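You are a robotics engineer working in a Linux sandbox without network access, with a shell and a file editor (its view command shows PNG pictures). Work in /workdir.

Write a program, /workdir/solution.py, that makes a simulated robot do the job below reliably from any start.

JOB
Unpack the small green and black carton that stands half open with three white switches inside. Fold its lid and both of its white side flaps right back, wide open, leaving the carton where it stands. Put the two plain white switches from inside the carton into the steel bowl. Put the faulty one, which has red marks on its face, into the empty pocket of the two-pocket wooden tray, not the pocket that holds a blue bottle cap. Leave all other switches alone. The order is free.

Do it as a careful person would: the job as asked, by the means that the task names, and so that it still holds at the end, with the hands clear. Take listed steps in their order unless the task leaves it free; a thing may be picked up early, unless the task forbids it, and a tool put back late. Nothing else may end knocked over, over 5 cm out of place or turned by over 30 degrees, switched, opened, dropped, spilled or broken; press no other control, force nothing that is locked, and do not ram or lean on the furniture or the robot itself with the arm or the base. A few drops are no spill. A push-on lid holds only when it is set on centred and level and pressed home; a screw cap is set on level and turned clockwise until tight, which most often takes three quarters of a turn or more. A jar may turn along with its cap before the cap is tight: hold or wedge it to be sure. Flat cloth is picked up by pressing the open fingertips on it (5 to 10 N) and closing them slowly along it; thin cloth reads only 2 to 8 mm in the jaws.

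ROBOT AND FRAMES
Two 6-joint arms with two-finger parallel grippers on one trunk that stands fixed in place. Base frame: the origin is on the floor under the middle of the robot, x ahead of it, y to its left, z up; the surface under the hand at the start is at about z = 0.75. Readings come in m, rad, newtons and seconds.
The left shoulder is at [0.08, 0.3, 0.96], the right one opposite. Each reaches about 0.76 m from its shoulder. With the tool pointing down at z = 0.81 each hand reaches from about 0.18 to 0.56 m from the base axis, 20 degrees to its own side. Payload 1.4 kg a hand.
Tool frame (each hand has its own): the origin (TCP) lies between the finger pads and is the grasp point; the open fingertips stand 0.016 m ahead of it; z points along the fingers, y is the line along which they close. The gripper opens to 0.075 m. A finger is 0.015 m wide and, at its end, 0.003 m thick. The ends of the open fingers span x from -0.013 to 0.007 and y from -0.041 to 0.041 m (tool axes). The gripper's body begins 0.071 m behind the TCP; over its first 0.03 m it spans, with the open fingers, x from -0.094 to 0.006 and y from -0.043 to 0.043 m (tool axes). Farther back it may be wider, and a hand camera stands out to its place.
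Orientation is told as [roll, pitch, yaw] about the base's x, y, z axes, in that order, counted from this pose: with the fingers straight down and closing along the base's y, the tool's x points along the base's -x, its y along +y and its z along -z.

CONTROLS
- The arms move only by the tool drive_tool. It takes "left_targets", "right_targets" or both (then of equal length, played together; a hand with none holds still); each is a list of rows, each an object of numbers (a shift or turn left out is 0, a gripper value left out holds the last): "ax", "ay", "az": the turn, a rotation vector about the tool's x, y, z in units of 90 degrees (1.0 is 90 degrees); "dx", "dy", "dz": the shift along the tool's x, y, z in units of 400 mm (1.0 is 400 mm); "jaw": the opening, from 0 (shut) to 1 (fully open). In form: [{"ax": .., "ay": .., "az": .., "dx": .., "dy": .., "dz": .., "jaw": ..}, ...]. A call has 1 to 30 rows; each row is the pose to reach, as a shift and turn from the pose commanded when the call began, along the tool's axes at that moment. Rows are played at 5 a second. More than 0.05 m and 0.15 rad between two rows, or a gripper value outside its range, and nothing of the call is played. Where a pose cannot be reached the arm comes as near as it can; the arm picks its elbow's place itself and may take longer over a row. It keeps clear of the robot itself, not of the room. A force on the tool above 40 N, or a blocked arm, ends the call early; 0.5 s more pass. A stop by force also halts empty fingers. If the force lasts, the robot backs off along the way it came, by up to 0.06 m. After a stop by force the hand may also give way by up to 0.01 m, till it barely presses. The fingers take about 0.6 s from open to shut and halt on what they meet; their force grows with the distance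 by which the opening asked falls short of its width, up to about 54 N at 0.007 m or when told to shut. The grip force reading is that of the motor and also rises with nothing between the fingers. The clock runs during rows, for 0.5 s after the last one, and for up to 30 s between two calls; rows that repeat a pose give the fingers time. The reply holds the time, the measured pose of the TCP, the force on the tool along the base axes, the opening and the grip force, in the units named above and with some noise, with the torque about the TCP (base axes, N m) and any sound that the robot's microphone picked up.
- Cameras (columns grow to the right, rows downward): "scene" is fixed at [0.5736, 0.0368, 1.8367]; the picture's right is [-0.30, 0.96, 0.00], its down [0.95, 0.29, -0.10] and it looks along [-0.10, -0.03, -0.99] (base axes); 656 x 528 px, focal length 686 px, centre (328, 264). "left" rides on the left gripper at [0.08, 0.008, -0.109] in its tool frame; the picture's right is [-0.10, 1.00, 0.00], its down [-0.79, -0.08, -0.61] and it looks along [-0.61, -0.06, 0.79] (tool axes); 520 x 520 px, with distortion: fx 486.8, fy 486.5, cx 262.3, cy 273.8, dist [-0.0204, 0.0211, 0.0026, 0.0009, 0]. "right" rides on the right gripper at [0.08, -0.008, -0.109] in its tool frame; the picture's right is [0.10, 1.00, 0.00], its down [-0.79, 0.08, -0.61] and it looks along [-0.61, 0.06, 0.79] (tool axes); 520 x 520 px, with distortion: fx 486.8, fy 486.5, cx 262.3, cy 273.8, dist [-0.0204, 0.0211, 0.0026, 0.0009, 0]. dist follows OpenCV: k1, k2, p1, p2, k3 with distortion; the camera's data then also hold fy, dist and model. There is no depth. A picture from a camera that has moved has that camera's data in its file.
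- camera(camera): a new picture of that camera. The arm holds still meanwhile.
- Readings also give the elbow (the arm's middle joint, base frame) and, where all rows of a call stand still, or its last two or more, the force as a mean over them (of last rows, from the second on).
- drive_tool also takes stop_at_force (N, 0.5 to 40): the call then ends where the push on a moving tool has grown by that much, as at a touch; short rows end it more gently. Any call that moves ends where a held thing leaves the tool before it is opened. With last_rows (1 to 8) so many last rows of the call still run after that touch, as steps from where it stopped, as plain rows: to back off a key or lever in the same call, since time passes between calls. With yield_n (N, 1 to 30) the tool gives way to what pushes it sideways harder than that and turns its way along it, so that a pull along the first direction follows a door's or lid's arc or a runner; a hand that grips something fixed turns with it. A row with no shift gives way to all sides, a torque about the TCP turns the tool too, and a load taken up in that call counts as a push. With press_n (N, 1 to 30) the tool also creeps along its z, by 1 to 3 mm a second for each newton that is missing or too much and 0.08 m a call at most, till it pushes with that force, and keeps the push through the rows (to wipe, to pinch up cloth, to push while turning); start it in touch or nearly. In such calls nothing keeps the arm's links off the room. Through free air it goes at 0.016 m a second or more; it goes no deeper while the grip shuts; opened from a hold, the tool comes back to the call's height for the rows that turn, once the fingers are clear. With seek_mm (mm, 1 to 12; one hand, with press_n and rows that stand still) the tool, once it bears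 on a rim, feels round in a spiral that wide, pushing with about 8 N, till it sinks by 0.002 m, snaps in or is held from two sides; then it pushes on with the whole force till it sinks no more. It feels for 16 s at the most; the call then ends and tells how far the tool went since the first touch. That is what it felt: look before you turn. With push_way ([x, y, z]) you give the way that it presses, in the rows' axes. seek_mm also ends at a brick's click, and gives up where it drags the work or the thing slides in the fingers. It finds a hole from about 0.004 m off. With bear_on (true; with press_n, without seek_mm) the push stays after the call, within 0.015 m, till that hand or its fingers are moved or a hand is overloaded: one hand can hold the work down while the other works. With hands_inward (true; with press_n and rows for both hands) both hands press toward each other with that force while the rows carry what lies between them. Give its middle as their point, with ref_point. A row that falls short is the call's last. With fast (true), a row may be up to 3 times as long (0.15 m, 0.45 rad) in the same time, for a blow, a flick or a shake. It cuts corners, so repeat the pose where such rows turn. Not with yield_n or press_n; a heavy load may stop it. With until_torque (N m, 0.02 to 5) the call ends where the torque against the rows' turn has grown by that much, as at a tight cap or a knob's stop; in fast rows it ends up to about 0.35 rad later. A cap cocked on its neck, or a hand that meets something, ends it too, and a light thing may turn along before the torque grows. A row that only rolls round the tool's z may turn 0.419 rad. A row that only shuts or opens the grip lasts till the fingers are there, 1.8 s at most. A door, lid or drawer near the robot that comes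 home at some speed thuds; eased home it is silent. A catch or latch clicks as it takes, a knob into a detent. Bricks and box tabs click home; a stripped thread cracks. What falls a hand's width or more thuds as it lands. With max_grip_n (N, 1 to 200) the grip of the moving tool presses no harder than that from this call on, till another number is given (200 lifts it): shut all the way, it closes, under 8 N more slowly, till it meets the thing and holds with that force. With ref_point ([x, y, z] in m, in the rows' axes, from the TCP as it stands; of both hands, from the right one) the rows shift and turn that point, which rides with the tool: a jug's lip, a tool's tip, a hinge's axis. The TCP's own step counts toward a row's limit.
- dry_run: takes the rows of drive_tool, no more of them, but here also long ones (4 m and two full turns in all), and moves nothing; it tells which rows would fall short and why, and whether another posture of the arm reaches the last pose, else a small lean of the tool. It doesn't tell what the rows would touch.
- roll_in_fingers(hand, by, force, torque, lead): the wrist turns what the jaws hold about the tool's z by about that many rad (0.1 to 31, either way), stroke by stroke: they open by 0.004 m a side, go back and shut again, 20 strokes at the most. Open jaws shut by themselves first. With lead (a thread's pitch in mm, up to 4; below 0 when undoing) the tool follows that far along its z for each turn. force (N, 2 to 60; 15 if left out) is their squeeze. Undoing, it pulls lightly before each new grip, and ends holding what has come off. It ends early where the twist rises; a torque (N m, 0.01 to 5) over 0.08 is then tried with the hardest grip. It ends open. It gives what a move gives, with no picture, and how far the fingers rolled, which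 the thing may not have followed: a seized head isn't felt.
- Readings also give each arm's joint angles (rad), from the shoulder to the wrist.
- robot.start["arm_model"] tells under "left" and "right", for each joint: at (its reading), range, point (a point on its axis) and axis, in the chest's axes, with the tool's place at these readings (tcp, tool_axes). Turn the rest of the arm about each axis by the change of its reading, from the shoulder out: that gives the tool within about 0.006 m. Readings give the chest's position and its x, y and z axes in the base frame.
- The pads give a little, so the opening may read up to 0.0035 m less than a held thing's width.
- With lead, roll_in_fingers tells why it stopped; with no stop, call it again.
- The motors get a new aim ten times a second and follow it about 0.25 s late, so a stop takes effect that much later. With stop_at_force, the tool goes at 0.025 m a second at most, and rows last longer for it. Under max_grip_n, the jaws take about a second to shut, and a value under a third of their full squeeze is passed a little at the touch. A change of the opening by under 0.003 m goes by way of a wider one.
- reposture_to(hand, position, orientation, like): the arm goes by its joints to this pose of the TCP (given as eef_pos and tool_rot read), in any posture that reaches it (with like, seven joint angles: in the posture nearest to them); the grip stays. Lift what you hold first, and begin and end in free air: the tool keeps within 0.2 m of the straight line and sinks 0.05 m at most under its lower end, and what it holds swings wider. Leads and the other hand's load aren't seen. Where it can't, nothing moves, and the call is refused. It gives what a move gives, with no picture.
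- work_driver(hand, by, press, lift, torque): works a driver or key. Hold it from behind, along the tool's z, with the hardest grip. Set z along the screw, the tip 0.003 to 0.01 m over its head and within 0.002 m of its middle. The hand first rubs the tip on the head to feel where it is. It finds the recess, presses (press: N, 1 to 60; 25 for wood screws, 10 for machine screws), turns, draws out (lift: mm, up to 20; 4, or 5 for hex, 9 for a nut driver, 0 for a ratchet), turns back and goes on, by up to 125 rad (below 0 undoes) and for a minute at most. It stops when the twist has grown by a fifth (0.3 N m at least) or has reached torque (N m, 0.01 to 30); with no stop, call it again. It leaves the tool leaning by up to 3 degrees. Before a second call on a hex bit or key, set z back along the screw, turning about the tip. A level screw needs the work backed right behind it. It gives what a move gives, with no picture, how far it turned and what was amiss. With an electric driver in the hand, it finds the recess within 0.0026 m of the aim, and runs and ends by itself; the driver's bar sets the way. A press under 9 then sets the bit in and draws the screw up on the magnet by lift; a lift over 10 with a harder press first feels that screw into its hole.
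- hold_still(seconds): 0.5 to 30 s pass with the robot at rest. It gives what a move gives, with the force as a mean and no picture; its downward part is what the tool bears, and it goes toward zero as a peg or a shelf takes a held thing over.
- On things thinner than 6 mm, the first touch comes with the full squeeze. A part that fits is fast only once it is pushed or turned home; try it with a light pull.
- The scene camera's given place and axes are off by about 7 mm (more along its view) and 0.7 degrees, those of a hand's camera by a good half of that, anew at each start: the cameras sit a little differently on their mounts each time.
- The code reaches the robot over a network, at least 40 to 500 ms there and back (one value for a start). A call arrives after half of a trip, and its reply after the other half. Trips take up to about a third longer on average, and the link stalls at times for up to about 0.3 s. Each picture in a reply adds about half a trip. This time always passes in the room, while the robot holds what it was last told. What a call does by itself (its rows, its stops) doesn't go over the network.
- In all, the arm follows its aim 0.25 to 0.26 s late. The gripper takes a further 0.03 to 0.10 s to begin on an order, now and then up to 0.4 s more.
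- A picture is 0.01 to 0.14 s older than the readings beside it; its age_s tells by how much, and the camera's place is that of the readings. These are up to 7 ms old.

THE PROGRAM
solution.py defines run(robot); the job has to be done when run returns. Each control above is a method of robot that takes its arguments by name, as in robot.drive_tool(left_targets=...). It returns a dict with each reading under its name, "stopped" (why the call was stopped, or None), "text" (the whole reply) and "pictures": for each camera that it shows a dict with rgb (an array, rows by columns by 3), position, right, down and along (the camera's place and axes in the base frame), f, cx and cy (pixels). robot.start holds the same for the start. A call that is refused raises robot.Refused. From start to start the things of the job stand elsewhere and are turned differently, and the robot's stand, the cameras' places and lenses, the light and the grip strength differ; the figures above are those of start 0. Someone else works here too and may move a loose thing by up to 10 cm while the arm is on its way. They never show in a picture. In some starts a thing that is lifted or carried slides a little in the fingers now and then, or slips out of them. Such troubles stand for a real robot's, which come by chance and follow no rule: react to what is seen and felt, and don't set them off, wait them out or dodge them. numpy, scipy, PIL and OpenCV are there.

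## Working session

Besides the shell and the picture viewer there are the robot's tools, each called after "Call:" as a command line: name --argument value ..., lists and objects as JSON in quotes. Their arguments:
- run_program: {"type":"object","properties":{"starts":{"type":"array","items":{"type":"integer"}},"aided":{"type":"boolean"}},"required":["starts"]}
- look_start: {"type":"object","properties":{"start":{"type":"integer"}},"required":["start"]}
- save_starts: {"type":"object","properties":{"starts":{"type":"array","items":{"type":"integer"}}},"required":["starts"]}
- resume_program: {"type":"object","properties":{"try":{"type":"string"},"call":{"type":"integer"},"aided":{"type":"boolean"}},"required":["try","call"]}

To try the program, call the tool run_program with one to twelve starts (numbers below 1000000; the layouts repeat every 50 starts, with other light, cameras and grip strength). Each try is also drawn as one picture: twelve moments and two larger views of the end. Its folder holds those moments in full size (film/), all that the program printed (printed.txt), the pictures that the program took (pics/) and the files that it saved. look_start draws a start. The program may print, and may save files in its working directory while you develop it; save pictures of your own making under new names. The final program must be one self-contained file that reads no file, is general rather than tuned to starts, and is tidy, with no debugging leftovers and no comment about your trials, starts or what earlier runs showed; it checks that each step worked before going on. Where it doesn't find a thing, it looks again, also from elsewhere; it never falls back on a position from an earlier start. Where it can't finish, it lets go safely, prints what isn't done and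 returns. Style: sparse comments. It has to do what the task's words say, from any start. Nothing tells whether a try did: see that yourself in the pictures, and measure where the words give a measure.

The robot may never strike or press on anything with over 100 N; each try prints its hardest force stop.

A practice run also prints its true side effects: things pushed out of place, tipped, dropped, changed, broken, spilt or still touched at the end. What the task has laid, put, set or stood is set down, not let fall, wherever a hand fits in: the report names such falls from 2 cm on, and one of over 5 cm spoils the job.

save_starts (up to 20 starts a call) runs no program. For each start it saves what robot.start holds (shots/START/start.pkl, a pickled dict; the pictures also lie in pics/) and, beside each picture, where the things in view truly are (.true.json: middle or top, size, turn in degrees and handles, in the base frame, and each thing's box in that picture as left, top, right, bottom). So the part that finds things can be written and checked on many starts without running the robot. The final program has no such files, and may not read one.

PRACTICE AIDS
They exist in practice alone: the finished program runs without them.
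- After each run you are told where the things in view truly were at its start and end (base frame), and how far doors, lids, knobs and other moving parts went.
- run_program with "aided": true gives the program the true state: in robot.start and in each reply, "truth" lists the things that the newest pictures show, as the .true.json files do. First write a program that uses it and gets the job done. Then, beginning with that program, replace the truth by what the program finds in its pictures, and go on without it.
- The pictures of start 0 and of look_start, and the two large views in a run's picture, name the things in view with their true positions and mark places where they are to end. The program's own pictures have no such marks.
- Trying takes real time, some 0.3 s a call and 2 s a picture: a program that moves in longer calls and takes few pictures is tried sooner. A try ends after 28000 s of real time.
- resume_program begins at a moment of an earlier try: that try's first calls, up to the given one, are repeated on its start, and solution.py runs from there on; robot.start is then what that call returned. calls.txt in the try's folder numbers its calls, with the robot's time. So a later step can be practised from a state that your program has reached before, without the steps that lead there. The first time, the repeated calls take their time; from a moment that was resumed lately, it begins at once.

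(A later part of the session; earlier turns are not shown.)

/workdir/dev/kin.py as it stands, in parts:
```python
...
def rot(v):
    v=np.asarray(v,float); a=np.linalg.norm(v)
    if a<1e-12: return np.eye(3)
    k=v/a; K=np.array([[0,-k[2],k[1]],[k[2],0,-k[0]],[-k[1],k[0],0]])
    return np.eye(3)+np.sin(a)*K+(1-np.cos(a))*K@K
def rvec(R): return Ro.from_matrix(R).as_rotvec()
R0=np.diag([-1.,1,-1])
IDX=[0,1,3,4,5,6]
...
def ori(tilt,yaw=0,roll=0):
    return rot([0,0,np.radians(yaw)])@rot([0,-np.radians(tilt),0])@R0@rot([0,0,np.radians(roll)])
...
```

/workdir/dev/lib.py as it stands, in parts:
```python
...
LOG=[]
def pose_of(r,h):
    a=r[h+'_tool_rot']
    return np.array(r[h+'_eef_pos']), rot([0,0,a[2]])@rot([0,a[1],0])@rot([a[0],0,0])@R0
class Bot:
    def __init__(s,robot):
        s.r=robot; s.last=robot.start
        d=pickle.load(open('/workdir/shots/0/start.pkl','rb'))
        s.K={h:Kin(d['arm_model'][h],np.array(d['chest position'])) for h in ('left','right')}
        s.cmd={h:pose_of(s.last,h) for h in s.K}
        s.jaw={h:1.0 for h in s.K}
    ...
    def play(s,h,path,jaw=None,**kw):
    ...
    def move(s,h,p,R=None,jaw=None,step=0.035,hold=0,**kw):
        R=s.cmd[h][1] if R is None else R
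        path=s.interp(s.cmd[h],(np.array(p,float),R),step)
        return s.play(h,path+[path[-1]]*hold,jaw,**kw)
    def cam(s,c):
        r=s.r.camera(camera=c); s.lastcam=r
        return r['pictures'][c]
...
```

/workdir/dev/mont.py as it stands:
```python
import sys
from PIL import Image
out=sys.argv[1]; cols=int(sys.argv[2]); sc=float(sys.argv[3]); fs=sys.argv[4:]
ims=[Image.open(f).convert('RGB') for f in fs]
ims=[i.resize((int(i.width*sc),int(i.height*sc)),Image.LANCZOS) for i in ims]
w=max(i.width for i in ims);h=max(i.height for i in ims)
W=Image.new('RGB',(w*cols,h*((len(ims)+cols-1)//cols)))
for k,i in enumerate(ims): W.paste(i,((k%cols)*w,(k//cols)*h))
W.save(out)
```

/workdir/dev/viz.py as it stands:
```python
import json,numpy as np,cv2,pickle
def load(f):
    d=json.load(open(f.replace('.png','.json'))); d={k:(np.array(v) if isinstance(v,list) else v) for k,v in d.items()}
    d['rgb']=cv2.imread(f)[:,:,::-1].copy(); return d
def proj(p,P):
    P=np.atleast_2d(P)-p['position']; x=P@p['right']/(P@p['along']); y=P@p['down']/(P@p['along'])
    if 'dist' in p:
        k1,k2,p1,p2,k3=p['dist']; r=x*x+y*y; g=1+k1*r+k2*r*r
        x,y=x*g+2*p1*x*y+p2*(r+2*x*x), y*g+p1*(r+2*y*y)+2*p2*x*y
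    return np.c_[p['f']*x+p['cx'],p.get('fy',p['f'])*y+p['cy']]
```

View /workdir/view/a.png

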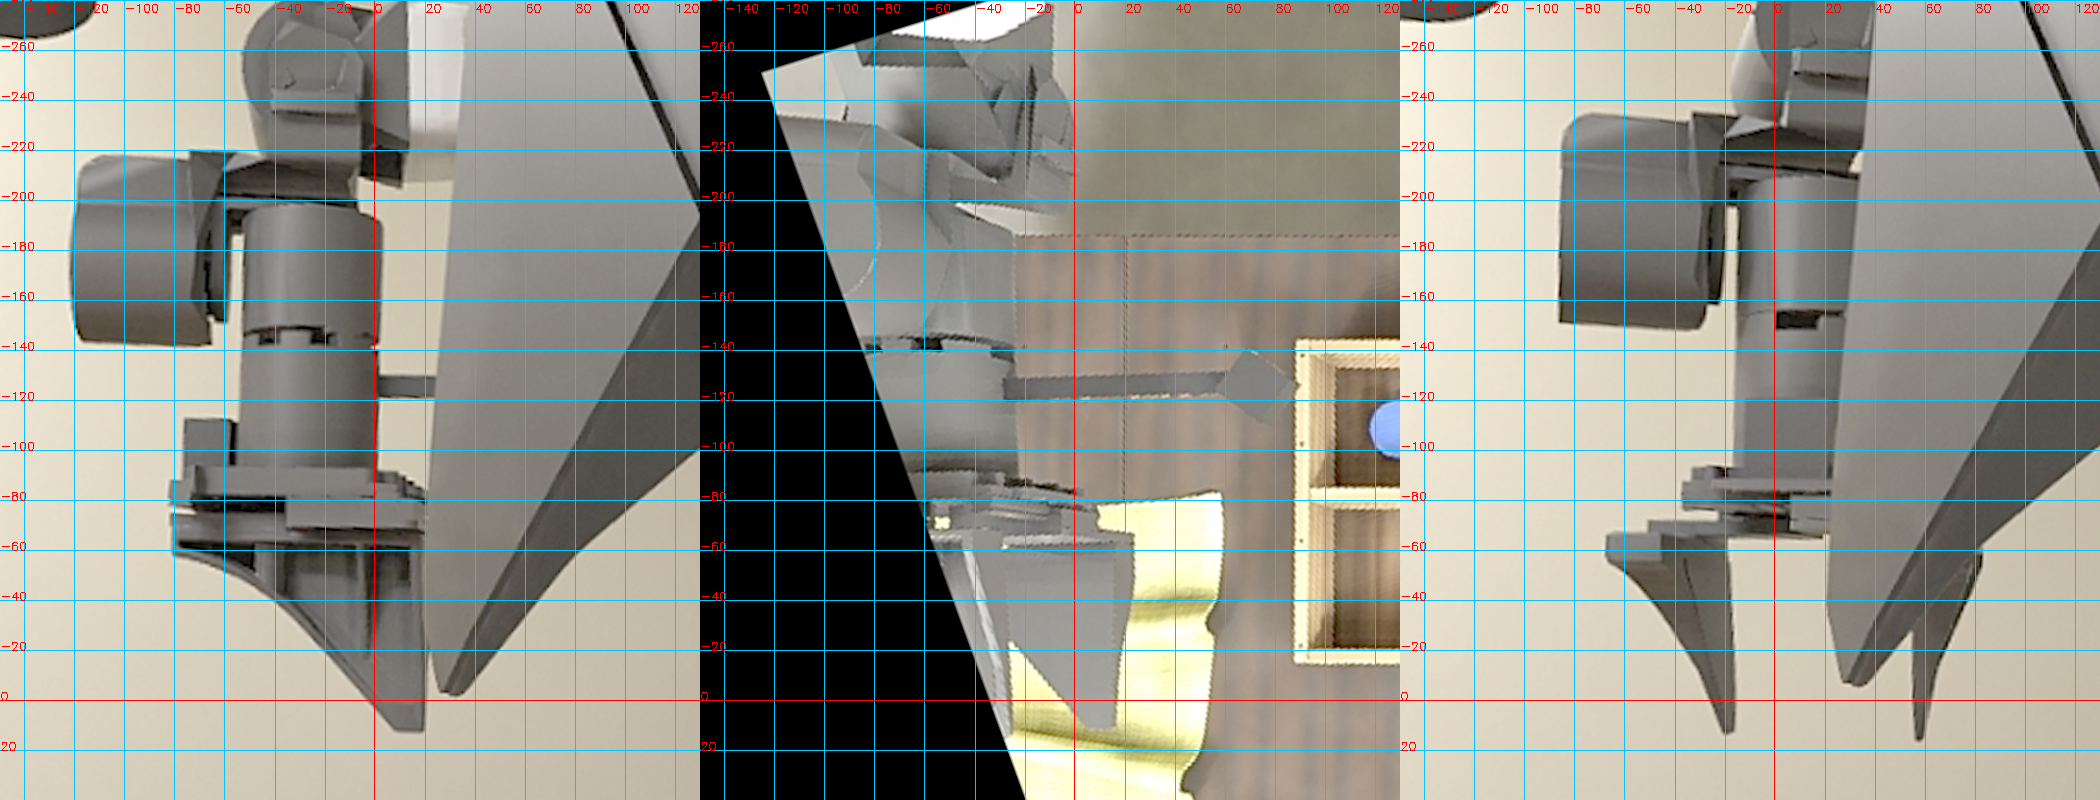

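```bash
cd /workdir
cat >> dev/lib.py <<'E'
def th(r,name):
    return [t for t in r['truth'] if t['name']==name]
def state(r):
    T=r['truth']; o=[]
    for n in ('lid','left flap','right flap'):
        t=th(r,'small pale green carton '+n)
        o.append((n,t[0]['now'],t[0]['pivot'],t[0]['axis']) if t else (n,None))
    return o
E
cat > solution.py <<'E'
import sys; sys.path.insert(0,'/workdir/dev')
from lib import *
def run(robot):
    b=Bot(robot)
    H=np.array(th(robot.start,'small pale green carton lid')[0]['pivot']); c=H-[0.062,0,0]
    h='left'
    R=ori(50,-20)
    tip=lambda p,R:np.array(p)-R[:,2]*0.016
    b.move(h,[0.42,0.28,0.99],ori(25,-10),jaw=0.0)
    b.move(h,tip(c+[-0.03,0.02,0.16],R),R)
    b.cam('left'); b.cam('scene')
    r=0.065
    for a in (50,70,85,95,110,125,140,150,160,165,170,174):
        A=np.radians(a)
        b.move(h,tip(H+[-r*np.cos(A),0.02,r*np.sin(A)],R),R,step=0.01)
        print('   ',a,state(b.last))
        if a in (85,125,170): b.cam('left');b.cam('scene'); print('   cam',state(b.lastcam))
    for k in range(4):
        b.move(h,b.cmd[h][0]+[-0.003*k,0,0.012*(k+1)],step=0.01); print('   ',state(b.last))
    b.move(h,tip(c+[0,0.02,0.16],R),R)
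    for k in range(3):
        r=robot.hold_still(seconds=5); print(state(r))
    b.cam('left');b.cam('scene')
E
```

```text
(no output)
```

Call:
run_program --starts '[0]' --aided true

```text
start 0: the program ran to its end; ended at 42 s after 32 calls; force stops 0; side effects: none; picture: runs/006_start0/film.png
truly, at the start (base frame, m): small pale green carton lid middle [0.566, 0.015, 0.885], turned to 86.1 degrees (shut 0.0, open 170.0); small pale green carton left flap middle [0.517, 0.1, 0.842], turned to 64.9 degrees (shut 0.0, open 175.0); small pale green carton right flap middle [0.517, -0.07, 0.842], turned to 64.9 degrees (shut 0.0, open 175.0); red-crossed returned switch middle [0.51, 0.015, 0.76], turned 180.0 degrees; divided wooden tray near part top [0.514, -0.245, 0.755], turned -180.0 degrees; piano switch middle [0.51, 0.065, 0.76], turned 180.0 degrees; steel bowl middle [0.635, 0.283, 0.773], turned 0.0 degrees; piano switch middle [0.51, -0.035, 0.76], turned 180.0 degrees; plastic cup middle [0.39, 0.245, 0.788], turned -180.0 degrees; blue bottle cap middle [0.422, -0.245, 0.763], turned -180.0 degrees; divided wooden tray middle [0.47, -0.245, 0.777], turned -180.0 degrees; kitchen scale middle [0.45, 0.475, 0.759], turned -180.0 degrees; yellow duster middle [0.575, -0.454, 0.757], its own corners [[0.681, -0.378, 0.751], [0.46, -0.36, 0.753], [0.469, -0.536, 0.751], [0.653, -0.554, 0.751]], 67% lying open; piano switch rocker middle [0.51, 0.065, 0.771], turned to 0.0 degrees (shut 0.0, open 10.0); piano switch rocker middle [0.51, -0.035, 0.771], turned to 0.0 degrees (shut 0.0, open 10.0); piano switch rocker middle [0.51, 0.015, 0.771], turned to 0.0 degrees (shut 0.0, open 10.0)
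truly, at the end (base frame, m): small pale green carton lid middle [0.644, 0.013, 0.829], turned to 170.0 degrees (shut 0.0, open 170.0); small pale green carton left flap middle [0.522, 0.087, 0.829], turned to 30.0 degrees (shut 0.0, open 175.0); small pale green carton right flap middle [0.517, -0.069, 0.842], turned to 64.9 degrees (shut 0.0, open 175.0); red-crossed returned switch middle [0.513, 0.017, 0.76], turned 178.0 degrees; divided wooden tray near part top [0.514, -0.245, 0.755], turned -180.0 degrees; piano switch middle [0.515, 0.067, 0.76], turned 178.0 degrees; steel bowl middle [0.635, 0.283, 0.773], turned 0.0 degrees; piano switch middle [0.512, -0.033, 0.76], turned 178.0 degrees; blue bottle cap middle [0.422, -0.245, 0.763], turned -180.0 degrees; divided wooden tray middle [0.47, -0.245, 0.777], turned -180.0 degrees; piano switch rocker middle [0.513, 0.017, 0.771], turned to 0.0 degrees (shut 0.0, open 10.0); small pale green carton middle [0.513, 0.017, 0.782], turned -92.0 degrees; piano switch rocker middle [0.512, -0.033, 0.771], turned to 0.0 degrees (shut 0.0, open 10.0); yellow duster middle [0.575, -0.454, 0.757], its own corners [[0.681, -0.378, 0.751], [0.46, -0.36, 0.753], [0.469, -0.536, 0.751], [0.653, -0.554, 0.751]], 67% lying open; plastic cup middle [0.39, 0.245, 0.788], turned -180.0 degrees; red insulating tape middle [0.715, -0.316, 0.759], turned -180.0 degrees
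truly, parts that move: small pale green carton lid turns from 0 (shut) to 170 (open) degrees: 86.1 at the start, 86.1 to 170 on the way, 170 at the end; small pale green carton left flap turns from 0 (shut) to 175 (open) degrees: 64.9 at the start, 30 to 64.9 on the way, 30 at the end; small pale green carton right flap turns from 0 (shut) to 175 (open) degrees: 64.9 at the start, 64.9 to 64.9 on the way, 64.9 at the end; piano switch rocker turns from 0 (shut) to 10 (open) degrees: 0 at the start, 0 to 0 on the way, 0 at the end; piano switch rocker turns from 0 (shut) to 10 (open) degrees: 0 at the start, 0 to 0 on the way, 0 at the end; piano switch rocker turns from 0 (shut) to 10 (open) degrees: 0 at the start, 0 to 0 on the way, 0 at the end; piano switch rocker turns from 0 (shut) to 10 (open) degrees: 0 at the start, 0 to 0 on the way, 0 at the end; piano switch rocker turns from 0 (shut) to 10 (open) degrees: 0 at the start, 0 to 0 on the way, 0 at the end
.516, 0.116, 0.813], [-1.0, 0.03, 0.0]), ('right flap', 64.9, [0.51, -0.082, 0.813], [1.0, -0.03, 0.0])]
   cam [('lid', 166.6, [0.575, 0.015, 0.816], [0.03, 1.0, 0.0]), ('left flap', 34.1, [0.516, 0.116, 0.813], [-1.0, 0.03, 0.0]), ('right flap', 64.9, [0.51, -0.082, 0.813], [1.0, -0.03, 0.0])]
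left t 18.7 p [0.6231 0.0382 0.839 ] err [-2.  -1.   5.9] aerr [-0.1  0.   0.3] F [-6.3, 2.5, 1.4] w 0.0002 41.4 []
    174 [('lid', 170.0, [0.576, 0.015, 0.816], [0.03, 1.0, 0.0]), ('left flap', 30.0, [0.516, 0.116, 0.813], [-1.0, 0.03, 0.0]), ('right flap', 64.9, [0.51, -0.082, 0.813], [1.0, -0.03, 0.0])]
left t 19.7 p [0.623  0.0386 0.8412] err [-2.1 -0.6 -3.9] aerr [0.  0.3 0.3] F [-1.6, 0.4, -0.9] w 0.0002 41.3 []
    [('lid', 170.0, [0.575, 0.015, 0.816], [0.03, 1.0, 0.0]), ('left flap', 30.0, [0.516, 0.116, 0.813], [-1.0, 0.03, 0.0]), ('right flap', 64.9, [0.51, -0.082, 0.813], [1.0, -0.03, 0.0])]
left t 20.9 p [0.6191 0.0398 0.8572] err [ -3.    0.6 -11.9] aerr [0.4 1.1 0.2] F [3.3, -2.1, -3.5] w 0.0002 42.0 []
    [('lid', 170.0, [0.575, 0.015, 0.816], [0.03, 1.0, 0.0]), ('left flap', 30.0, [0.516, 0.116, 0.813], [-1.0, 0.03, 0.0]), ('right flap', 64.9, [0.51, -0.082, 0.813], [1.0, -0.03, 0.0])]
left t 22.3 p [0.6145 0.0403 0.892 ] err [ -1.6   1.1 -13.1] aerr [0.4 1.1 0.1] F [0.4, -1.7, -3.9] w 0.0002 41.3 []
    [('lid', 170.0, [0.575, 0.015, 0.816], [0.03, 1.0, 0.0]), ('left flap', 30.0, [0.516, 0.116, 0.813], [-1.0, 0.03, 0.0]), ('right flap', 64.9, [0.51, -0.082, 0.813], [1.0, -0.03, 0.0])]
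left t 23.9 p [0.6066 0.0419 0.9403] err [ -0.5   2.7 -12.8] aerr [ 0.5  1.  -0. ] F [1.2, 0.0, -2.7] w 0.0002 41.5 []
    [('lid', 170.0, [0.575, 0.015, 0.816], [0.03, 1.0, 0.0]), ('left flap', 30.0, [0.516, 0.116, 0.813], [-1.0, 0.03, 0.0]), ('right flap', 64.9, [0.51, -0.082, 0.813], [1.0, -0.03, 0.0])]
left t 25.3 p [0.5008 0.0386 0.985 ] err [ 2.3 -0.6 -1.3] aerr [ 0.1  0.2 -0.3] F [5.7, -3.2, 1.7] w 0.0002 41.8 []
[('lid', 170.0, [0.575, 0.015, 0.816], [0.03, 1.0, 0.0]), ('left flap', 30.0, [0.516, 0.116, 0.813], [-1.0, 0.03, 0.0]), ('right flap', 64.9, [0.51, -0.082, 0.813], [1.0, -0.03, 0.0])]
[('lid', 170.0, [0.575, 0.015, 0.816], [0.03, 1.0, 0.0]), ('left flap', 30.0, [0.516, 0.116, 0.813], [-1.0, 0.03, 0.0]), ('right flap', 64.9, [0.51, -0.082, 0.813], [1.0, -0.03, 0.0])]
[('lid', 170.0, [0.575, 0.015, 0.816], [0.03, 1.0, 0.0]), ('left flap', 30.0, [0.516, 0.116, 0.813], [-1.0, 0.03, 0.0]), ('right flap', 64.9, [0.51, -0.082, 0.813], [1.0, -0.03, 0.0])]
```

```bash
cd /workdir; cut -c1-175 runs/006_start0/printed.txt | head -34; python3 dev/mont.py view/a.png 4 0.75 $(ls runs/006_start0/pics/*.png | grep -v 000_ | head -8)
```

```text
left t 1.4 p [0.4225 0.2811 0.9877] err [ 2.5  1.1 -2.3] aerr [0.2 0.4 0.6] F [4.9, 0.0, 1.9] w 0.0002 41.7 []
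left t 3.6 p [0.464  0.0424 0.9858] err [-4.5  3.2 -0.5] aerr [ 0.3  0.6 -0.5] F [-3.0, 3.6, -0.3] w 0.0002 41.6 []
left t 7.1 p [0.5179 0.0381 0.8831] err [-0.8 -1.1  7. ] aerr [-0.3 -0.3  0.2] F [0.1, -0.5, 1.8] w 0.0002 41.4 []
    50 [('lid', 86.1, [0.572, 0.015, 0.816], [0.0, 1.0, 0.0]), ('left flap', 64.9, [0.51, 0.114, 0.813], [-1.0, 0.0, 0.0]), ('right flap', 64.9, [0.51, -0.084, 0.813], [1.0, 0
left t 8.3 p [0.537  0.0384 0.891 ] err [-1.3 -0.8  3.6] aerr [-0.3 -0.5  0.2] F [-4.9, 2.1, 0.2] w 0.0002 41.9 []
    70 [('lid', 86.9, [0.572, 0.015, 0.816], [0.0, 1.0, 0.0]), ('left flap', 64.9, [0.51, 0.114, 0.813], [-1.0, 0.0, 0.0]), ('right flap', 64.9, [0.51, -0.084, 0.813], [1.0, 0
left t 9.3 p [0.5536 0.0387 0.8943] err [-1.2 -0.5  3.3] aerr [-0.2 -0.4  0.3] F [-6.7, 4.0, -1.2] w 0.0002 41.5 []
    85 [('lid', 94.9, [0.572, 0.015, 0.816], [0.0, 1.0, 0.0]), ('left flap', 64.9, [0.51, 0.114, 0.813], [-1.0, 0.0, 0.0]), ('right flap', 64.9, [0.51, -0.084, 0.813], [1.0, 0
   cam [('lid', 94.9, [0.572, 0.015, 0.816], [0.0, 1.0, 0.0]), ('left flap', 64.9, [0.51, 0.114, 0.813], [-1.0, 0.0, 0.0]), ('right flap', 64.9, [0.51, -0.084, 0.813], [1.0, 0
left t 10.6 p [0.5645 0.0385 0.8948] err [-1.6 -0.7  3.8] aerr [-0.4 -0.4  0.2] F [-7.2, 1.9, -0.6] w 0.0002 41.4 []
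    95 [('lid', 99.9, [0.572, 0.015, 0.816], [0.0, 1.0, 0.0]), ('left flap', 64.9, [0.51, 0.114, 0.813], [-1.0, 0.0, 0.0]), ('right flap', 64.9, [0.51, -0.084, 0.813], [1.0, 0
left t 11.6 p [0.5816 0.0377 0.8917] err [-1.1 -1.5  4.3] aerr [-0.3 -0.5  0.2] F [-6.8, 3.6, 0.3] w 0.0002 41.6 []
    110 [('lid', 108.0, [0.572, 0.015, 0.816], [0.0, 1.0, 0.0]), ('left flap', 64.9, [0.51, 0.114, 0.813], [-1.0, 0.0, 0.0]), ('right flap', 64.9, [0.51, -0.084, 0.813], [1.0,
left t 12.6 p [0.5963 0.038  0.8823] err [-1.5 -1.2  2.8] aerr [-0.4 -0.4  0.2] F [-10.1, 4.9, 0.1] w 0.0002 41.9 []
    125 [('lid', 120.1, [0.572, 0.015, 0.816], [0.0, 1.0, 0.0]), ('left flap', 64.9, [0.51, 0.114, 0.813], [-1.0, 0.0, 0.0]), ('right flap', 64.9, [0.51, -0.084, 0.813], [1.0,
   cam [('lid', 120.1, [0.572, 0.015, 0.816], [0.0, 1.0, 0.0]), ('left flap', 64.9, [0.51, 0.114, 0.813], [-1.0, 0.0, 0.0]), ('right flap', 64.9, [0.51, -0.084, 0.813], [1.0, 
left t 14.0 p [0.6093 0.0374 0.8722] err [-1.  -1.8  4.1] aerr [-0.4 -0.5  0.2] F [-6.4, 3.4, 0.4] w 0.0002 42.1 []
    140 [('lid', 134.7, [0.572, 0.015, 0.816], [0.0, 1.0, 0.0]), ('left flap', 64.9, [0.51, 0.114, 0.813], [-1.0, 0.0, 0.0]), ('right flap', 64.9, [0.51, -0.084, 0.813], [1.0,
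left t 15.0 p [0.6156 0.0368 0.8634] err [-1.2 -2.4  4.6] aerr [-0.3 -0.2  0.2] F [-11.1, 3.6, 1.0] w 0.0002 41.5 []
    150 [('lid', 143.4, [0.574, 0.015, 0.816], [0.02, 1.0, 0.0]), ('left flap', 56.0, [0.514, 0.115, 0.813], [-1.0, 0.02, 0.0]), ('right flap', 64.9, [0.51, -0.083, 0.813], [1
left t 16.0 p [0.6182 0.0388 0.8526] err [-3.4 -0.4  4.1] aerr [-0.1  0.2  0.2] F [-7.6, 2.8, 1.0] w 0.0002 41.8 []
    160 [('lid', 154.5, [0.575, 0.015, 0.816], [0.03, 1.0, 0.0]), ('left flap', 43.1, [0.516, 0.116, 0.813], [-1.0, 0.03, 0.0]), ('right flap', 64.9, [0.51, -0.082, 0.813], [1
left t 16.8 p [0.6207 0.0394 0.8467] err [-2.6  0.2  3.6] aerr [-0.   0.2  0.3] F [-8.8, 3.9, 1.4] w 0.0002 41.8 []
    165 [('lid', 161.1, [0.575, 0.015, 0.816], [0.03, 1.0, 0.0]), ('left flap', 38.3, [0.516, 0.116, 0.813], [-1.0, 0.03, 0.0]), ('right flap', 64.9, [0.51, -0.082, 0.813], [1
left t 17.6 p [0.6218 0.0388 0.8422] err [-2.7 -0.4  4.6] aerr [-0.1  0.1  0.2] F [-5.8, 2.1, 2.3] w 0.0002 41.7 []
    170 [('lid', 166.6, [0.575, 0.015, 0.816], [0.03, 1.0, 0.0]), ('left flap', 34.1, [0.516, 0.116, 0.813], [-1.0, 0.03, 0.0]), ('right flap', 64.9, [0.51, -0.082, 0.813], [1
   cam [('lid', 166.6, [0.575, 0.015, 0.816], [0.03, 1.0, 0.0]), ('left flap', 34.1, [0.516, 0.116, 0.813], [-1.0, 0.03, 0.0]), ('right flap', 64.9, [0.51, -0.082, 0.813], [1.
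left t 18.7 p [0.6231 0.0382 0.839 ] err [-2.  -1.   5.9] aerr [-0.1  0.   0.3] F [-6.3, 2.5, 1.4] w 0.0002 41.4 []
    174 [('lid', 170.0, [0.576, 0.015, 0.816], [0.03, 1.0, 0.0]), ('left flap', 30.0, [0.516, 0.116, 0.813], [-1.0, 0.03, 0.0]), ('right flap', 64.9, [0.51, -0.082, 0.813], [1
left t 19.7 p [0.623  0.0386 0.8412] err [-2.1 -0.6 -3.9] aerr [0.  0.3 0.3] F [-1.6, 0.4, -0.9] w 0.0002 41.3 []
    [('lid', 170.0, [0.575, 0.015, 0.816], [0.03, 1.0, 0.0]), ('left flap', 30.0, [0.516, 0.116, 0.813], [-1.0, 0.03, 0.0]), ('right flap', 64.9, [0.51, -0.082, 0.813], [1.0, 
left t 20.9 p [0.6191 0.0398 0.8572] err [ -3.    0.6 -11.9] aerr [0.4 1.1 0.2] F [3.3, -2.1, -3.5] w 0.0002 42.0 []
    [('lid', 170.0, [0.575, 0.015, 0.816], [0.03, 1.0, 0.0]), ('left flap', 30.0, [0.516, 0.116, 0.813], [-1.0, 0.03, 0.0]), ('right flap', 64.9, [0.51, -0.082, 0.813], [1.0, 
left t 22.3 p [0.6145 0.0403 0.892 ] err [ -1.6   1.1 -13.1] aerr [0.4 1.1 0.1] F [0.4, -1.7, -3.9] w 0.0002 41.3 []
```

View /workdir/view/a.png

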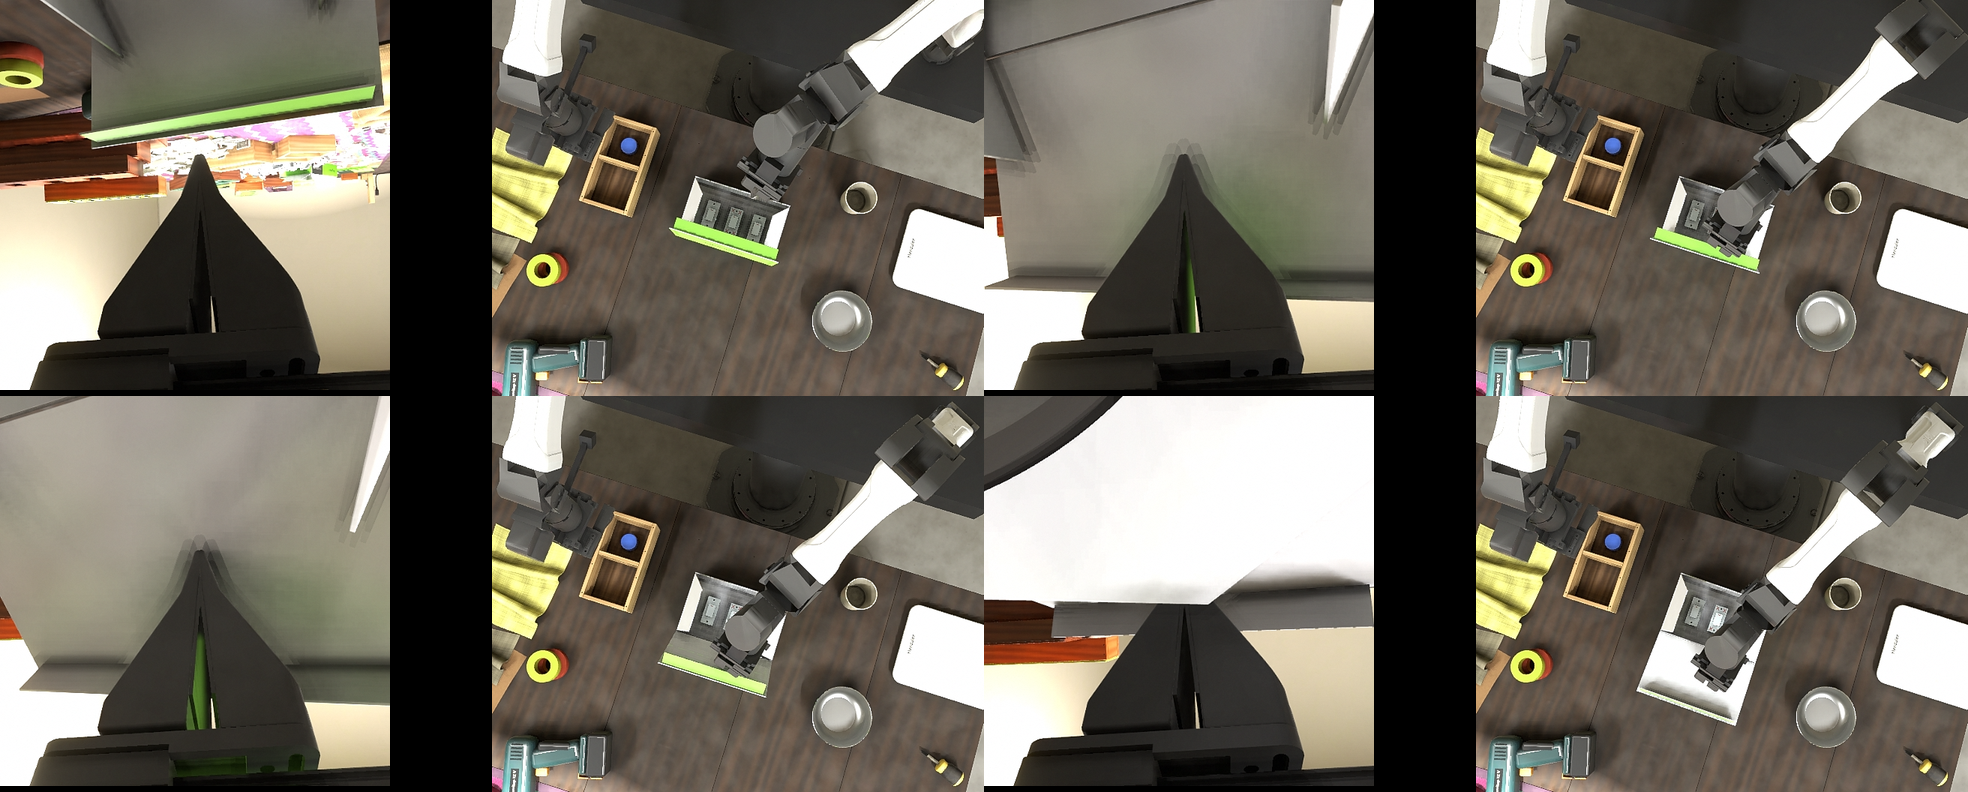

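```bash
cd /workdir
cat >> dev/kin.py <<'E'

class Chain:
    """Closed-form kinematics; angles: yaw, upper arm, elbow, wrist, side, roll."""
    def __init__(self, model, chest):
        pt = np.array(model["point"]) + chest
        ax = np.array(model["axis"])
        u, _, v = np.linalg.svd(np.array(model["tool_axes"]).T)
        R, tcp = u @ v, np.array(model["tcp"]) + chest
        wrist = pt[6] + ax[6] * ((pt[5] - pt[6]) @ ax[6])
        self.base = pt[0, :2]
        self.shoulder = np.array([np.linalg.norm(pt[1, :2] - self.base), pt[1, 2]])
        self.links = [np.linalg.norm(d) for d in (pt[3] - pt[1], pt[4] - pt[3], wrist - pt[4])]
        self.wrist = R.T @ (wrist - tcp)
        q = self.angles(tcp, R)[0]
        side = np.array([-np.sin(q[0]), np.cos(q[0]), 0])
        turning = [(0, 0, 1), -side, side, side, np.cross(R[:, 2], side), R[:, 2]]
        used = [0, 1, 3, 4, 5, 6]
        sign = np.sign([ax[j] @ t for j, t in zip(used, turning)])
        span = np.array(model["range"])[used] - np.array(model["at"])[used, None]
        self.limits = np.sort(q[:, None] + sign[:, None] * span, axis=1)

    def angles(self, p, R):
        l1, l2, l3 = self.links
        w = p + R @ self.wrist
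        d = w[..., :2] - self.base
        yaw = np.arctan2(d[..., 1], d[..., 0])
        c, s = np.cos(yaw), np.sin(yaw)
        a = R[..., 2]
        side = np.arcsin(np.clip(a[..., 1] * c - a[..., 0] * s, -1, 1))
        pitch = np.arctan2(-a[..., 2], a[..., 0] * c + a[..., 1] * s)
        r = np.linalg.norm(d, axis=-1) - self.shoulder[0] - l3 * np.cos(pitch)
        z = w[..., 2] - self.shoulder[1] + l3 * np.sin(pitch)
        dist = np.hypot(r, z)
        elbow = np.arccos(np.clip((dist**2 - l1**2 - l2**2) / (2 * l1 * l2), -1, 1))
        upper = np.arctan2(z, r) + np.arctan2(l2 * np.sin(elbow), l1 + l2 * np.cos(elbow))
        x0 = -np.stack([np.sin(pitch) * c, np.sin(pitch) * s, np.cos(pitch)], -1)
        roll = np.arctan2((np.cross(x0, R[..., 0]) * a).sum(-1), (x0 * R[..., 0]).sum(-1))
        return np.stack([yaw, upper, elbow, pitch + upper - elbow, side, roll], -1), l1 + l2 - dist

    def pose(self, q):
        l1, l2, l3 = self.links
        yaw, upper, elbow, wrist, side, roll = q
        pitch = wrist - upper + elbow
        r = self.shoulder[0] + l1 * np.cos(upper) + l2 * np.cos(upper - elbow) + l3 * np.cos(pitch)
        z = self.shoulder[1] + l1 * np.sin(upper) + l2 * np.sin(upper - elbow) - l3 * np.sin(pitch)
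        R = rot([0, 0, yaw]) @ rot([0, pitch - np.pi / 2, 0]) @ rot([side, 0, 0]) @ R0 @ rot([0, 0, roll])
        return np.array([*(self.base + r * np.array([np.cos(yaw), np.sin(yaw)])), z]) - R @ self.wrist, R

    def reaches(self, p, R, spare=0.004):
        q, slack = self.angles(p, R)
        return (slack > spare) & ((q > self.limits[:, 0] + 0.05) & (q < self.limits[:, 1] - 0.05)).all(-1)
E
python3 - <<'E'
import sys; sys.path.insert(0,'dev')
from lib import *
d=pickle.load(open('shots/0/start.pkl','rb'))
L=pickle.load(open('runs/005_start0/log.pkl','rb'))
for h in ('left','right'):
    C=Chain(d['arm_model'][h],np.array(d['chest position'])); print(C.links,C.wrist,C.shoulder,np.degrees(C.limits).round().tolist())
    for l in L:
        if l[0]!=h: continue
        p,R=pose_of(l[2],h); q,sl=C.angles(p,R); p2,R2=C.pose(q)
        print(q.round(3),np.array(l[2][h+'_joint angles'])[IDX],round(sl,3),np.abs(p2-p).max().round(5),np.abs(R2-R).max().round(5))
E
sed -i 's/        s.cmd={h:pose_of/        s.C={h:Chain(d["arm_model"][h],np.array(d["chest position"])) for h in s.K}\n        s.cmd={h:pose_of/' dev/lib.py
cat >> dev/lib.py <<'E'
def jmove(s,h,p,R,jaw=None,hold=1):
    C=s.C[h]; p=np.array(p,float)
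    assert C.reaches(p,R,0.0005),('unreach',h,p,C.angles(p,R))
    q0=C.angles(*s.cmd[h])[0]; q1=C.angles(p,R)[0]
    for n in range(1,100):
        path=[s.cmd[h]]+[C.pose(q0+(q1-q0)*t) for t in np.arange(1,n+1)/n]
        if all(np.linalg.norm(a[0]-b[0])<0.04 and np.linalg.norm(rvec(a[1].T@b[1]))<0.14 for a,b in zip(path,path[1:])): break
    return s.play(h,path[1:]+[path[-1]]*hold,jaw)
Bot.jmove=jmove
def cam(s,c):
    r=s.r.camera(camera=c); s.lastcam=r
    LOG.append(('cam',c,{k:v for k,v in s.last.items() if k not in('pictures','truth')},r['pictures'][c],r.get('truth')))
    return r['pictures'][c]
Bot.cam=cam
def state(r):
    o=[]
    for n in ('lid','left flap','right flap'):
        t=th(r,'small pale green carton '+n)
        o.append(t[0]['now'] if t else None)
    t=th(r,'small pale green carton lid')
    return o,(t[0]['pivot'],t[0]['axis']) if t else None
E
cat > solution.py <<'E'
import sys; sys.path.insert(0,'/workdir/dev')
from lib import *
def run(robot):
    try: go(robot)
    finally: pickle.dump(LOG,open('log.pkl','wb'))
def go(robot):
    b=Bot(robot)
    H=np.array(th(robot.start,'small pale green carton lid')[0]['pivot']); c=H-[0.062,0,0.816]
    tip=lambda p,R:np.array(p)-R[:,2]*0.016
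    for h,s in (('left',1),('right',-1)):
        b.jmove(h,[0.36,s*0.3,0.98],ori(10,0),jaw=1.0)
    if abs(c[0]-0.51)<0.002 and abs(c[1]-0.015)<0.002:
        b.jmove('left',[0.45,0.3,1.10],ori(45,0),jaw=1.0)
        b.jmove('left',[0.45,0.12,1.15],ori(75,-70),jaw=1.0)
        for jaw in (1.0,0.0):
          for y in (0,45,90,-45,-90):
            b.jmove('right',[0.42,-0.06,1.0],ori(20,30,y),jaw=jaw,hold=3); b.cam('left')
        b.jmove('left',[0.45,0.3,1.10],ori(45,0),jaw=1.0)
        for h,s in (('left',1),('right',-1)):
            b.jmove(h,[0.36,s*0.3,0.98],ori(10,0),jaw=1.0)
    for h,s in (('left',1),('right',-1)):
        b.jmove(h,c+[-0.09,s*0.06,0.97],ori(20,-s*15)); b.cam(h)
        R=ori(30,-s*5)
        b.jmove(h,tip(c+[-0.01,s*0.04,0.92],R),R,jaw=0.0); b.cam(h)
        for y,z in ((0.04,0.852),(0.08,0.852),(0.11,0.852),(0.135,0.845),(0.148,0.83),(0.15,0.82),(0.15,0.815),(0.15,0.81),(0.15,0.805)):
            b.move(h,tip(c+[-0.005,s*y,z],R),R,step=0.012); print('   ',y,z,state(b.last))
        b.move(h,tip(c+[-0.02,s*0.15,0.92],R),R); print('   ',state(b.last))
        b.jmove(h,[0.36,s*0.3,0.98],ori(10,0),jaw=1.0)
    b.cam('scene')
    h='left'; R=ori(45,-25,70)
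    b.jmove(h,tip(c+[-0.02,0.05,0.93],R),R,jaw=0.0)
    r=0.06
    for a in (60,85,110,125,140,155,165,170,175,180):
        A=np.radians(a)
        b.move(h,tip(H+[-r*np.cos(A),0.05,r*np.sin(A)],R),R,step=0.01); print('   ',a,state(b.last))
    b.move(h,tip(c+[0.05,0.05,0.93],R),R)
    b.jmove(h,[0.36,0.3,0.98],ori(10,0),jaw=1.0); b.cam('scene')
    for h,s in (('left',1),('right',-1)):
        for p,R in (([-0.09,0.06,0.97],ori(20,-s*15)),([-0.03,0.0,0.93],ori(25,-s*15)),([-0.02,0.0,0.88],ori(25,0)),([-0.04,0.05,0.88],ori(25,0)),([-0.03,0.05,0.88],ori(40,0)),([-0.03,0.05,0.88],ori(15,0)),([-0.03,0.05,0.88],ori(25,-s*40)),([-0.03,0.05,0.88],ori(25,s*20)),([-0.02,0.05,0.82],ori(25,0))):
            b.jmove(h,c+np.array(p)*[1,s,1],R,jaw=0.7 if p[2]<0.85 else 1.0); b.cam(h)
        b.move(h,c+[-0.04,s*0.05,0.93])
        b.jmove(h,[0.36,s*0.3,0.98],ori(10,0),jaw=1.0)
E
```

```text
[np.float64(0.2640375920205303), np.float64(0.2521745823829198), np.float64(0.07407373578645467)] [-4.39903784e-02  2.40631325e-05 -1.66265913e-01] [0.02000025 0.96      ] [[-173.0, 148.0], [-28.0, 178.0], [-12.0, 161.0], [-74.0, 102.0], [-88.0, 88.0], [-118.0, 118.0]]
[-0.003  1.126  0.957  1.745  0.     0.006] [ 0.002  0.445  1.197  1.504  1.571 -0.007] 0.058 0.0 0.0
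[-0.156  1.463  1.335  1.175 -0.838  0.903] [ 0.155  0.106  1.576  0.934  0.733 -0.902] 0.111 0.0 0.0
[-0.002  1.133  0.962  1.735 -0.007  0.008] [ 0.002  0.438  1.203  1.496  1.564 -0.009] 0.058 0.0 0.0
[np.float64(0.2639488586828896), np.float64(0.2522738789490501), np.float64(0.07397160580507128)] [-4.40351612e-02  3.62791186e-05 -1.66352142e-01] [0.02000025 0.96      ] [[-148.0, 173.0], [-28.0, 178.0], [-12.0, 161.0], [-74.0, 102.0], [-88.0, 88.0], [-118.0, 118.0]]
[-0.003  1.119  0.947  1.734 -0.005 -0.003] [-0.003  0.45   1.189  1.494  1.576 -0.002] 0.057 0.0 0.0
[ 0.129  1.089  0.879  1.769 -0.002  0.127] [0.129 0.482 1.119 1.529 1.573 0.127] 0.049 0.0 0.0
[ 1.290e-01  1.085e+00  8.750e-01  1.774e+00 -1.000e-03  1.280e-01] [0.129 0.485 1.117 1.534 1.573 0.127] 0.049 0.0 0.0
[ 0.26   1.226  1.096  1.707 -0.003 -1.3  ] [ 0.26   0.344  1.337  1.466  1.573 -1.302] 0.076 0.0 0.0
[ 0.261  1.231  1.102  1.703 -0.003 -1.301] [ 0.26   0.342  1.34   1.464  1.573 -1.3  ] 0.076 0.0 0.0
[-0.073  1.456  1.825 -0.362  0.07   1.561] [-0.073  0.115  2.065 -0.602  1.501  1.56 ] 0.2 0.0 0.0
[ 5.400e-02  1.500e+00  1.708e+00 -2.030e-01 -5.700e-02  1.000e-03] [ 0.054  0.07   1.948 -0.442  1.628  0.002] 0.177 0.0 0.0
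[ 0.055  1.173  1.069  1.489  0.018 -0.111] [ 0.054  0.398  1.307  1.251  1.553 -0.112] 0.072 0.0 0.0
[ 0.341  1.011  1.147  1.259 -0.029  0.164] [0.342 0.559 1.389 1.019 1.6   0.164] 0.083 0.0 0.0
```

Call:
run_program --starts '[0]' --aided true

```text
start 0: the program ran to its end; ended at 143 s after 112 calls; force stops 0; side effects: none; picture: runs/007_start0/film.png
truly, at the start (base frame, m): small pale green carton lid middle [0.566, 0.015, 0.885], turned to 86.1 degrees (shut 0.0, open 170.0); small pale green carton left flap middle [0.517, 0.1, 0.842], turned to 64.9 degrees (shut 0.0, open 175.0); small pale green carton right flap middle [0.517, -0.07, 0.842], turned to 64.9 degrees (shut 0.0, open 175.0); red-crossed returned switch middle [0.51, 0.015, 0.76], turned 180.0 degrees; divided wooden tray near part top [0.514, -0.245, 0.755], turned -180.0 degrees; piano switch middle [0.51, 0.065, 0.76], turned 180.0 degrees; steel bowl middle [0.635, 0.283, 0.773], turned 0.0 degrees; piano switch middle [0.51, -0.035, 0.76], turned 180.0 degrees; plastic cup middle [0.39, 0.245, 0.788], turned -180.0 degrees; blue bottle cap middle [0.422, -0.245, 0.763], turned -180.0 degrees; divided wooden tray middle [0.47, -0.245, 0.777], turned -180.0 degrees; kitchen scale middle [0.45, 0.475, 0.759], turned -180.0 degrees; yellow duster middle [0.575, -0.454, 0.757], its own corners [[0.681, -0.378, 0.751], [0.46, -0.36, 0.753], [0.469, -0.536, 0.751], [0.653, -0.554, 0.751]], 67% lying open; piano switch rocker middle [0.51, 0.065, 0.771], turned to 0.0 degrees (shut 0.0, open 10.0); piano switch rocker middle [0.51, -0.035, 0.771], turned to 0.0 degrees (shut 0.0, open 10.0); piano switch rocker middle [0.51, 0.015, 0.771], turned to 0.0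 degrees (shut 0.0, open 10.0)
truly, at the end (base frame, m): small pale green carton lid middle [0.646, 0.006, 0.829], turned to 169.9 degrees (shut 0.0, open 170.0); small pale green carton left flap middle [0.529, 0.144, 0.816], turned to 175.0 degrees (shut 0.0, open 175.0); small pale green carton right flap middle [0.515, -0.118, 0.816], turned to 175.0 degrees (shut 0.0, open 175.0); red-crossed returned switch middle [0.516, 0.013, 0.76], turned 177.0 degrees; divided wooden tray near part top [0.514, -0.245, 0.755], turned -180.0 degrees; piano switch middle [0.518, 0.063, 0.76], turned 177.0 degrees; steel bowl middle [0.635, 0.283, 0.773], turned 0.0 degrees; piano switch middle [0.513, -0.037, 0.76], turned 177.0 degrees; plastic cup middle [0.39, 0.245, 0.788], turned -180.0 degrees; blue bottle cap middle [0.422, -0.245, 0.763], turned -180.0 degrees; divided wooden tray middle [0.47, -0.245, 0.777], turned -180.0 degrees; kitchen scale middle [0.45, 0.475, 0.759], turned -180.0 degrees; yellow duster middle [0.575, -0.454, 0.757], its own corners [[0.681, -0.378, 0.751], [0.46, -0.36, 0.753], [0.469, -0.536, 0.751], [0.653, -0.554, 0.751]], 67% lying open; piano switch rocker middle [0.518, 0.063, 0.771], turned to 0.0 degrees (shut 0.0, open 10.0); piano switch rocker middle [0.513, -0.037, 0.771], turned to 0.0 degrees (shut 0.0, open 10.0); piano switch rocker middle [0.516, 0.013, 0.771], turned to 0.0 degrees (shut 0.0, open 10.0)
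truly, parts that move: small pale green carton lid turns from 0 (shut) to 170 (open) degrees: 86.1 at the start, 86.1 to 170 on the way, 169.9 at the end; small pale green carton left flap turns from 0 (shut) to 175 (open) degrees: 64.9 at the start, 64.9 to 175 on the way, 175 at the end; small pale green carton right flap turns from 0 (shut) to 175 (open) degrees: 64.9 at the start, 64.9 to 175 on the way, 175 at the end; piano switch rocker turns from 0 (shut) to 10 (open) degrees: 0 at the start, 0 to 0 on the way, 0 at the end; piano switch rocker turns from 0 (shut) to 10 (open) degrees: 0 at the start, 0 to 0 on the way, 0 at the end; piano switch rocker turns from 0 (shut) to 10 (open) degrees: 0 at the start, 0 to 0 on the way, 0 at the end; piano switch rocker turns from 0 (shut) to 10 (open) degrees: 0 at the start, 0 to 0 on the way, 0 at the end; piano switch rocker turns from 0 (shut) to 10 (open) degrees: -0 at the start, -0 to -0 on the way, 0 at the end
2.6, -2.0] w 0.0744 0.1 []
left t 105.6 p [0.4774 0.018  0.93  ] err [-2.6  3.  -0. ] aerr [-0.2  0.2 -0.1] F [-5.9, 4.8, -1.5] w 0.0744 0.0 []
left t 106.9 p [0.4914 0.0144 0.8865] err [ 1.4 -0.6  6.5] aerr [-0.7 -0.6 -0.2] F [1.1, -0.1, 2.0] w 0.0744 0.0 []
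left t 108.3 p [0.4711 0.0645 0.8771] err [ 1.1 -0.5 -2.9] aerr [ 0.2 -0.1  0.3] F [4.9, -3.2, 0.8] w 0.0744 0.0 []
left t 109.9 p [0.481  0.0637 0.8765] err [ 1.  -1.3 -3.5] aerr [-0.4  0.6  0.2] F [4.4, -2.6, -0.1] w 0.0744 0.0 []
left t 111.7 p [0.4803 0.0647 0.8831] err [ 0.3 -0.3  3.1] aerr [-0.1 -0.2 -0.4] F [-3.0, 1.3, -0.4] w 0.0744 0.1 []
left t 113.8 p [0.4787 0.0652 0.8749] err [-1.3  0.2 -5.1] aerr [0.5 0.8 0.1] F [3.2, -1.7, 0.0] w 0.0744 0.0 []
left t 116.4 p [0.4795 0.0658 0.8831] err [-0.5  0.8  3.1] aerr [-0.4 -0.4 -0.1] F [-6.4, 6.4, -2.3] w 0.0744 0.0 []
left t 118.0 p [0.4924 0.0629 0.8259] err [ 2.4 -2.1  5.9] aerr [-0.3 -0.8  0.2] F [-2.2, 0.1, 1.4] w 0.0527 0.0 []
left t 119.6 p [0.4687 0.0661 0.9218] err [-1.3  1.1 -8.2] aerr [ 0.5  0.9 -0.1] F [-2.0, 1.6, -2.3] w 0.0527 0.1 []
left t 122.2 p [0.3615 0.2992 0.9804] err [ 1.5 -0.8  0.4] aerr [ 0.1 -0.2  0.2] F [-0.8, -1.4, -1.7] w 0.0745 0.0 []
right t 124.6 p [ 0.4164 -0.0472  0.9728] err [-3.6 -2.2  2.8] aerr [0.1 0.3 0.2] F [-4.0, -3.8, -2.4] w 0.0748 0.0 []
right t 126.2 p [0.4804 0.0119 0.9337] err [ 0.4 -3.1  3.7] aerr [0.2 0.3 0.4] F [-6.8, -6.5, -2.4] w 0.0748 0.0 []
right t 127.5 p [0.4916 0.0128 0.8868] err [ 1.6 -2.2  6.8] aerr [ 0.5 -0.1  0.2] F [1.2, 0.6, 1.4] w 0.0748 0.1 []
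right t 128.9 p [ 0.4704 -0.0337  0.8746] err [ 0.4  1.3 -5.4] aerr [-0.4  0.2 -0.3] F [4.1, 4.4, 0.3] w 0.0748 0.1 []
right t 130.4 p [ 0.48   -0.0356  0.8749] err [-0.  -0.6 -5.1] aerr [0.1 0.8 0. ] F [3.9, 2.8, -0.1] w 0.0748 0.0 []
right t 132.1 p [ 0.4794 -0.0334  0.8831] err [-0.6  1.6  3.1] aerr [ 0.1 -0.4  0.5] F [-10.9, -6.1, -2.5] w 0.0748 0.2 []
right t 134.3 p [ 0.479  -0.0342  0.875 ] err [-1.   0.8 -5. ] aerr [-0.5  0.6 -0.1] F [5.2, 3.7, 0.8] w 0.0748 0.0 []
right t 136.8 p [ 0.4799 -0.0365  0.8835] err [-0.1 -1.5  3.5] aerr [ 0.5 -0.2  0.2] F [-4.3, -4.8, -1.0] w 0.0748 0.1 []
right t 138.4 p [ 0.4909 -0.032   0.8272] err [0.9 3.  7.2] aerr [ 0.1 -0.8 -0.1] F [-0.8, 0.5, 1.0] w 0.053 0.0 []
right t 140.0 p [ 0.4687 -0.0375  0.9192] err [ -1.3  -2.5 -10.8] aerr [-0.6  0.8  0.1] F [0.7, -0.2, -2.2] w 0.053 0.1 []
right t 142.6 p [ 0.3604 -0.2991  0.9786] err [ 0.4  0.9 -1.4] aerr [-0.3 -0.1  0.1] F [3.9, 0.1, 1.2] w 0.0748 0.0 []
```

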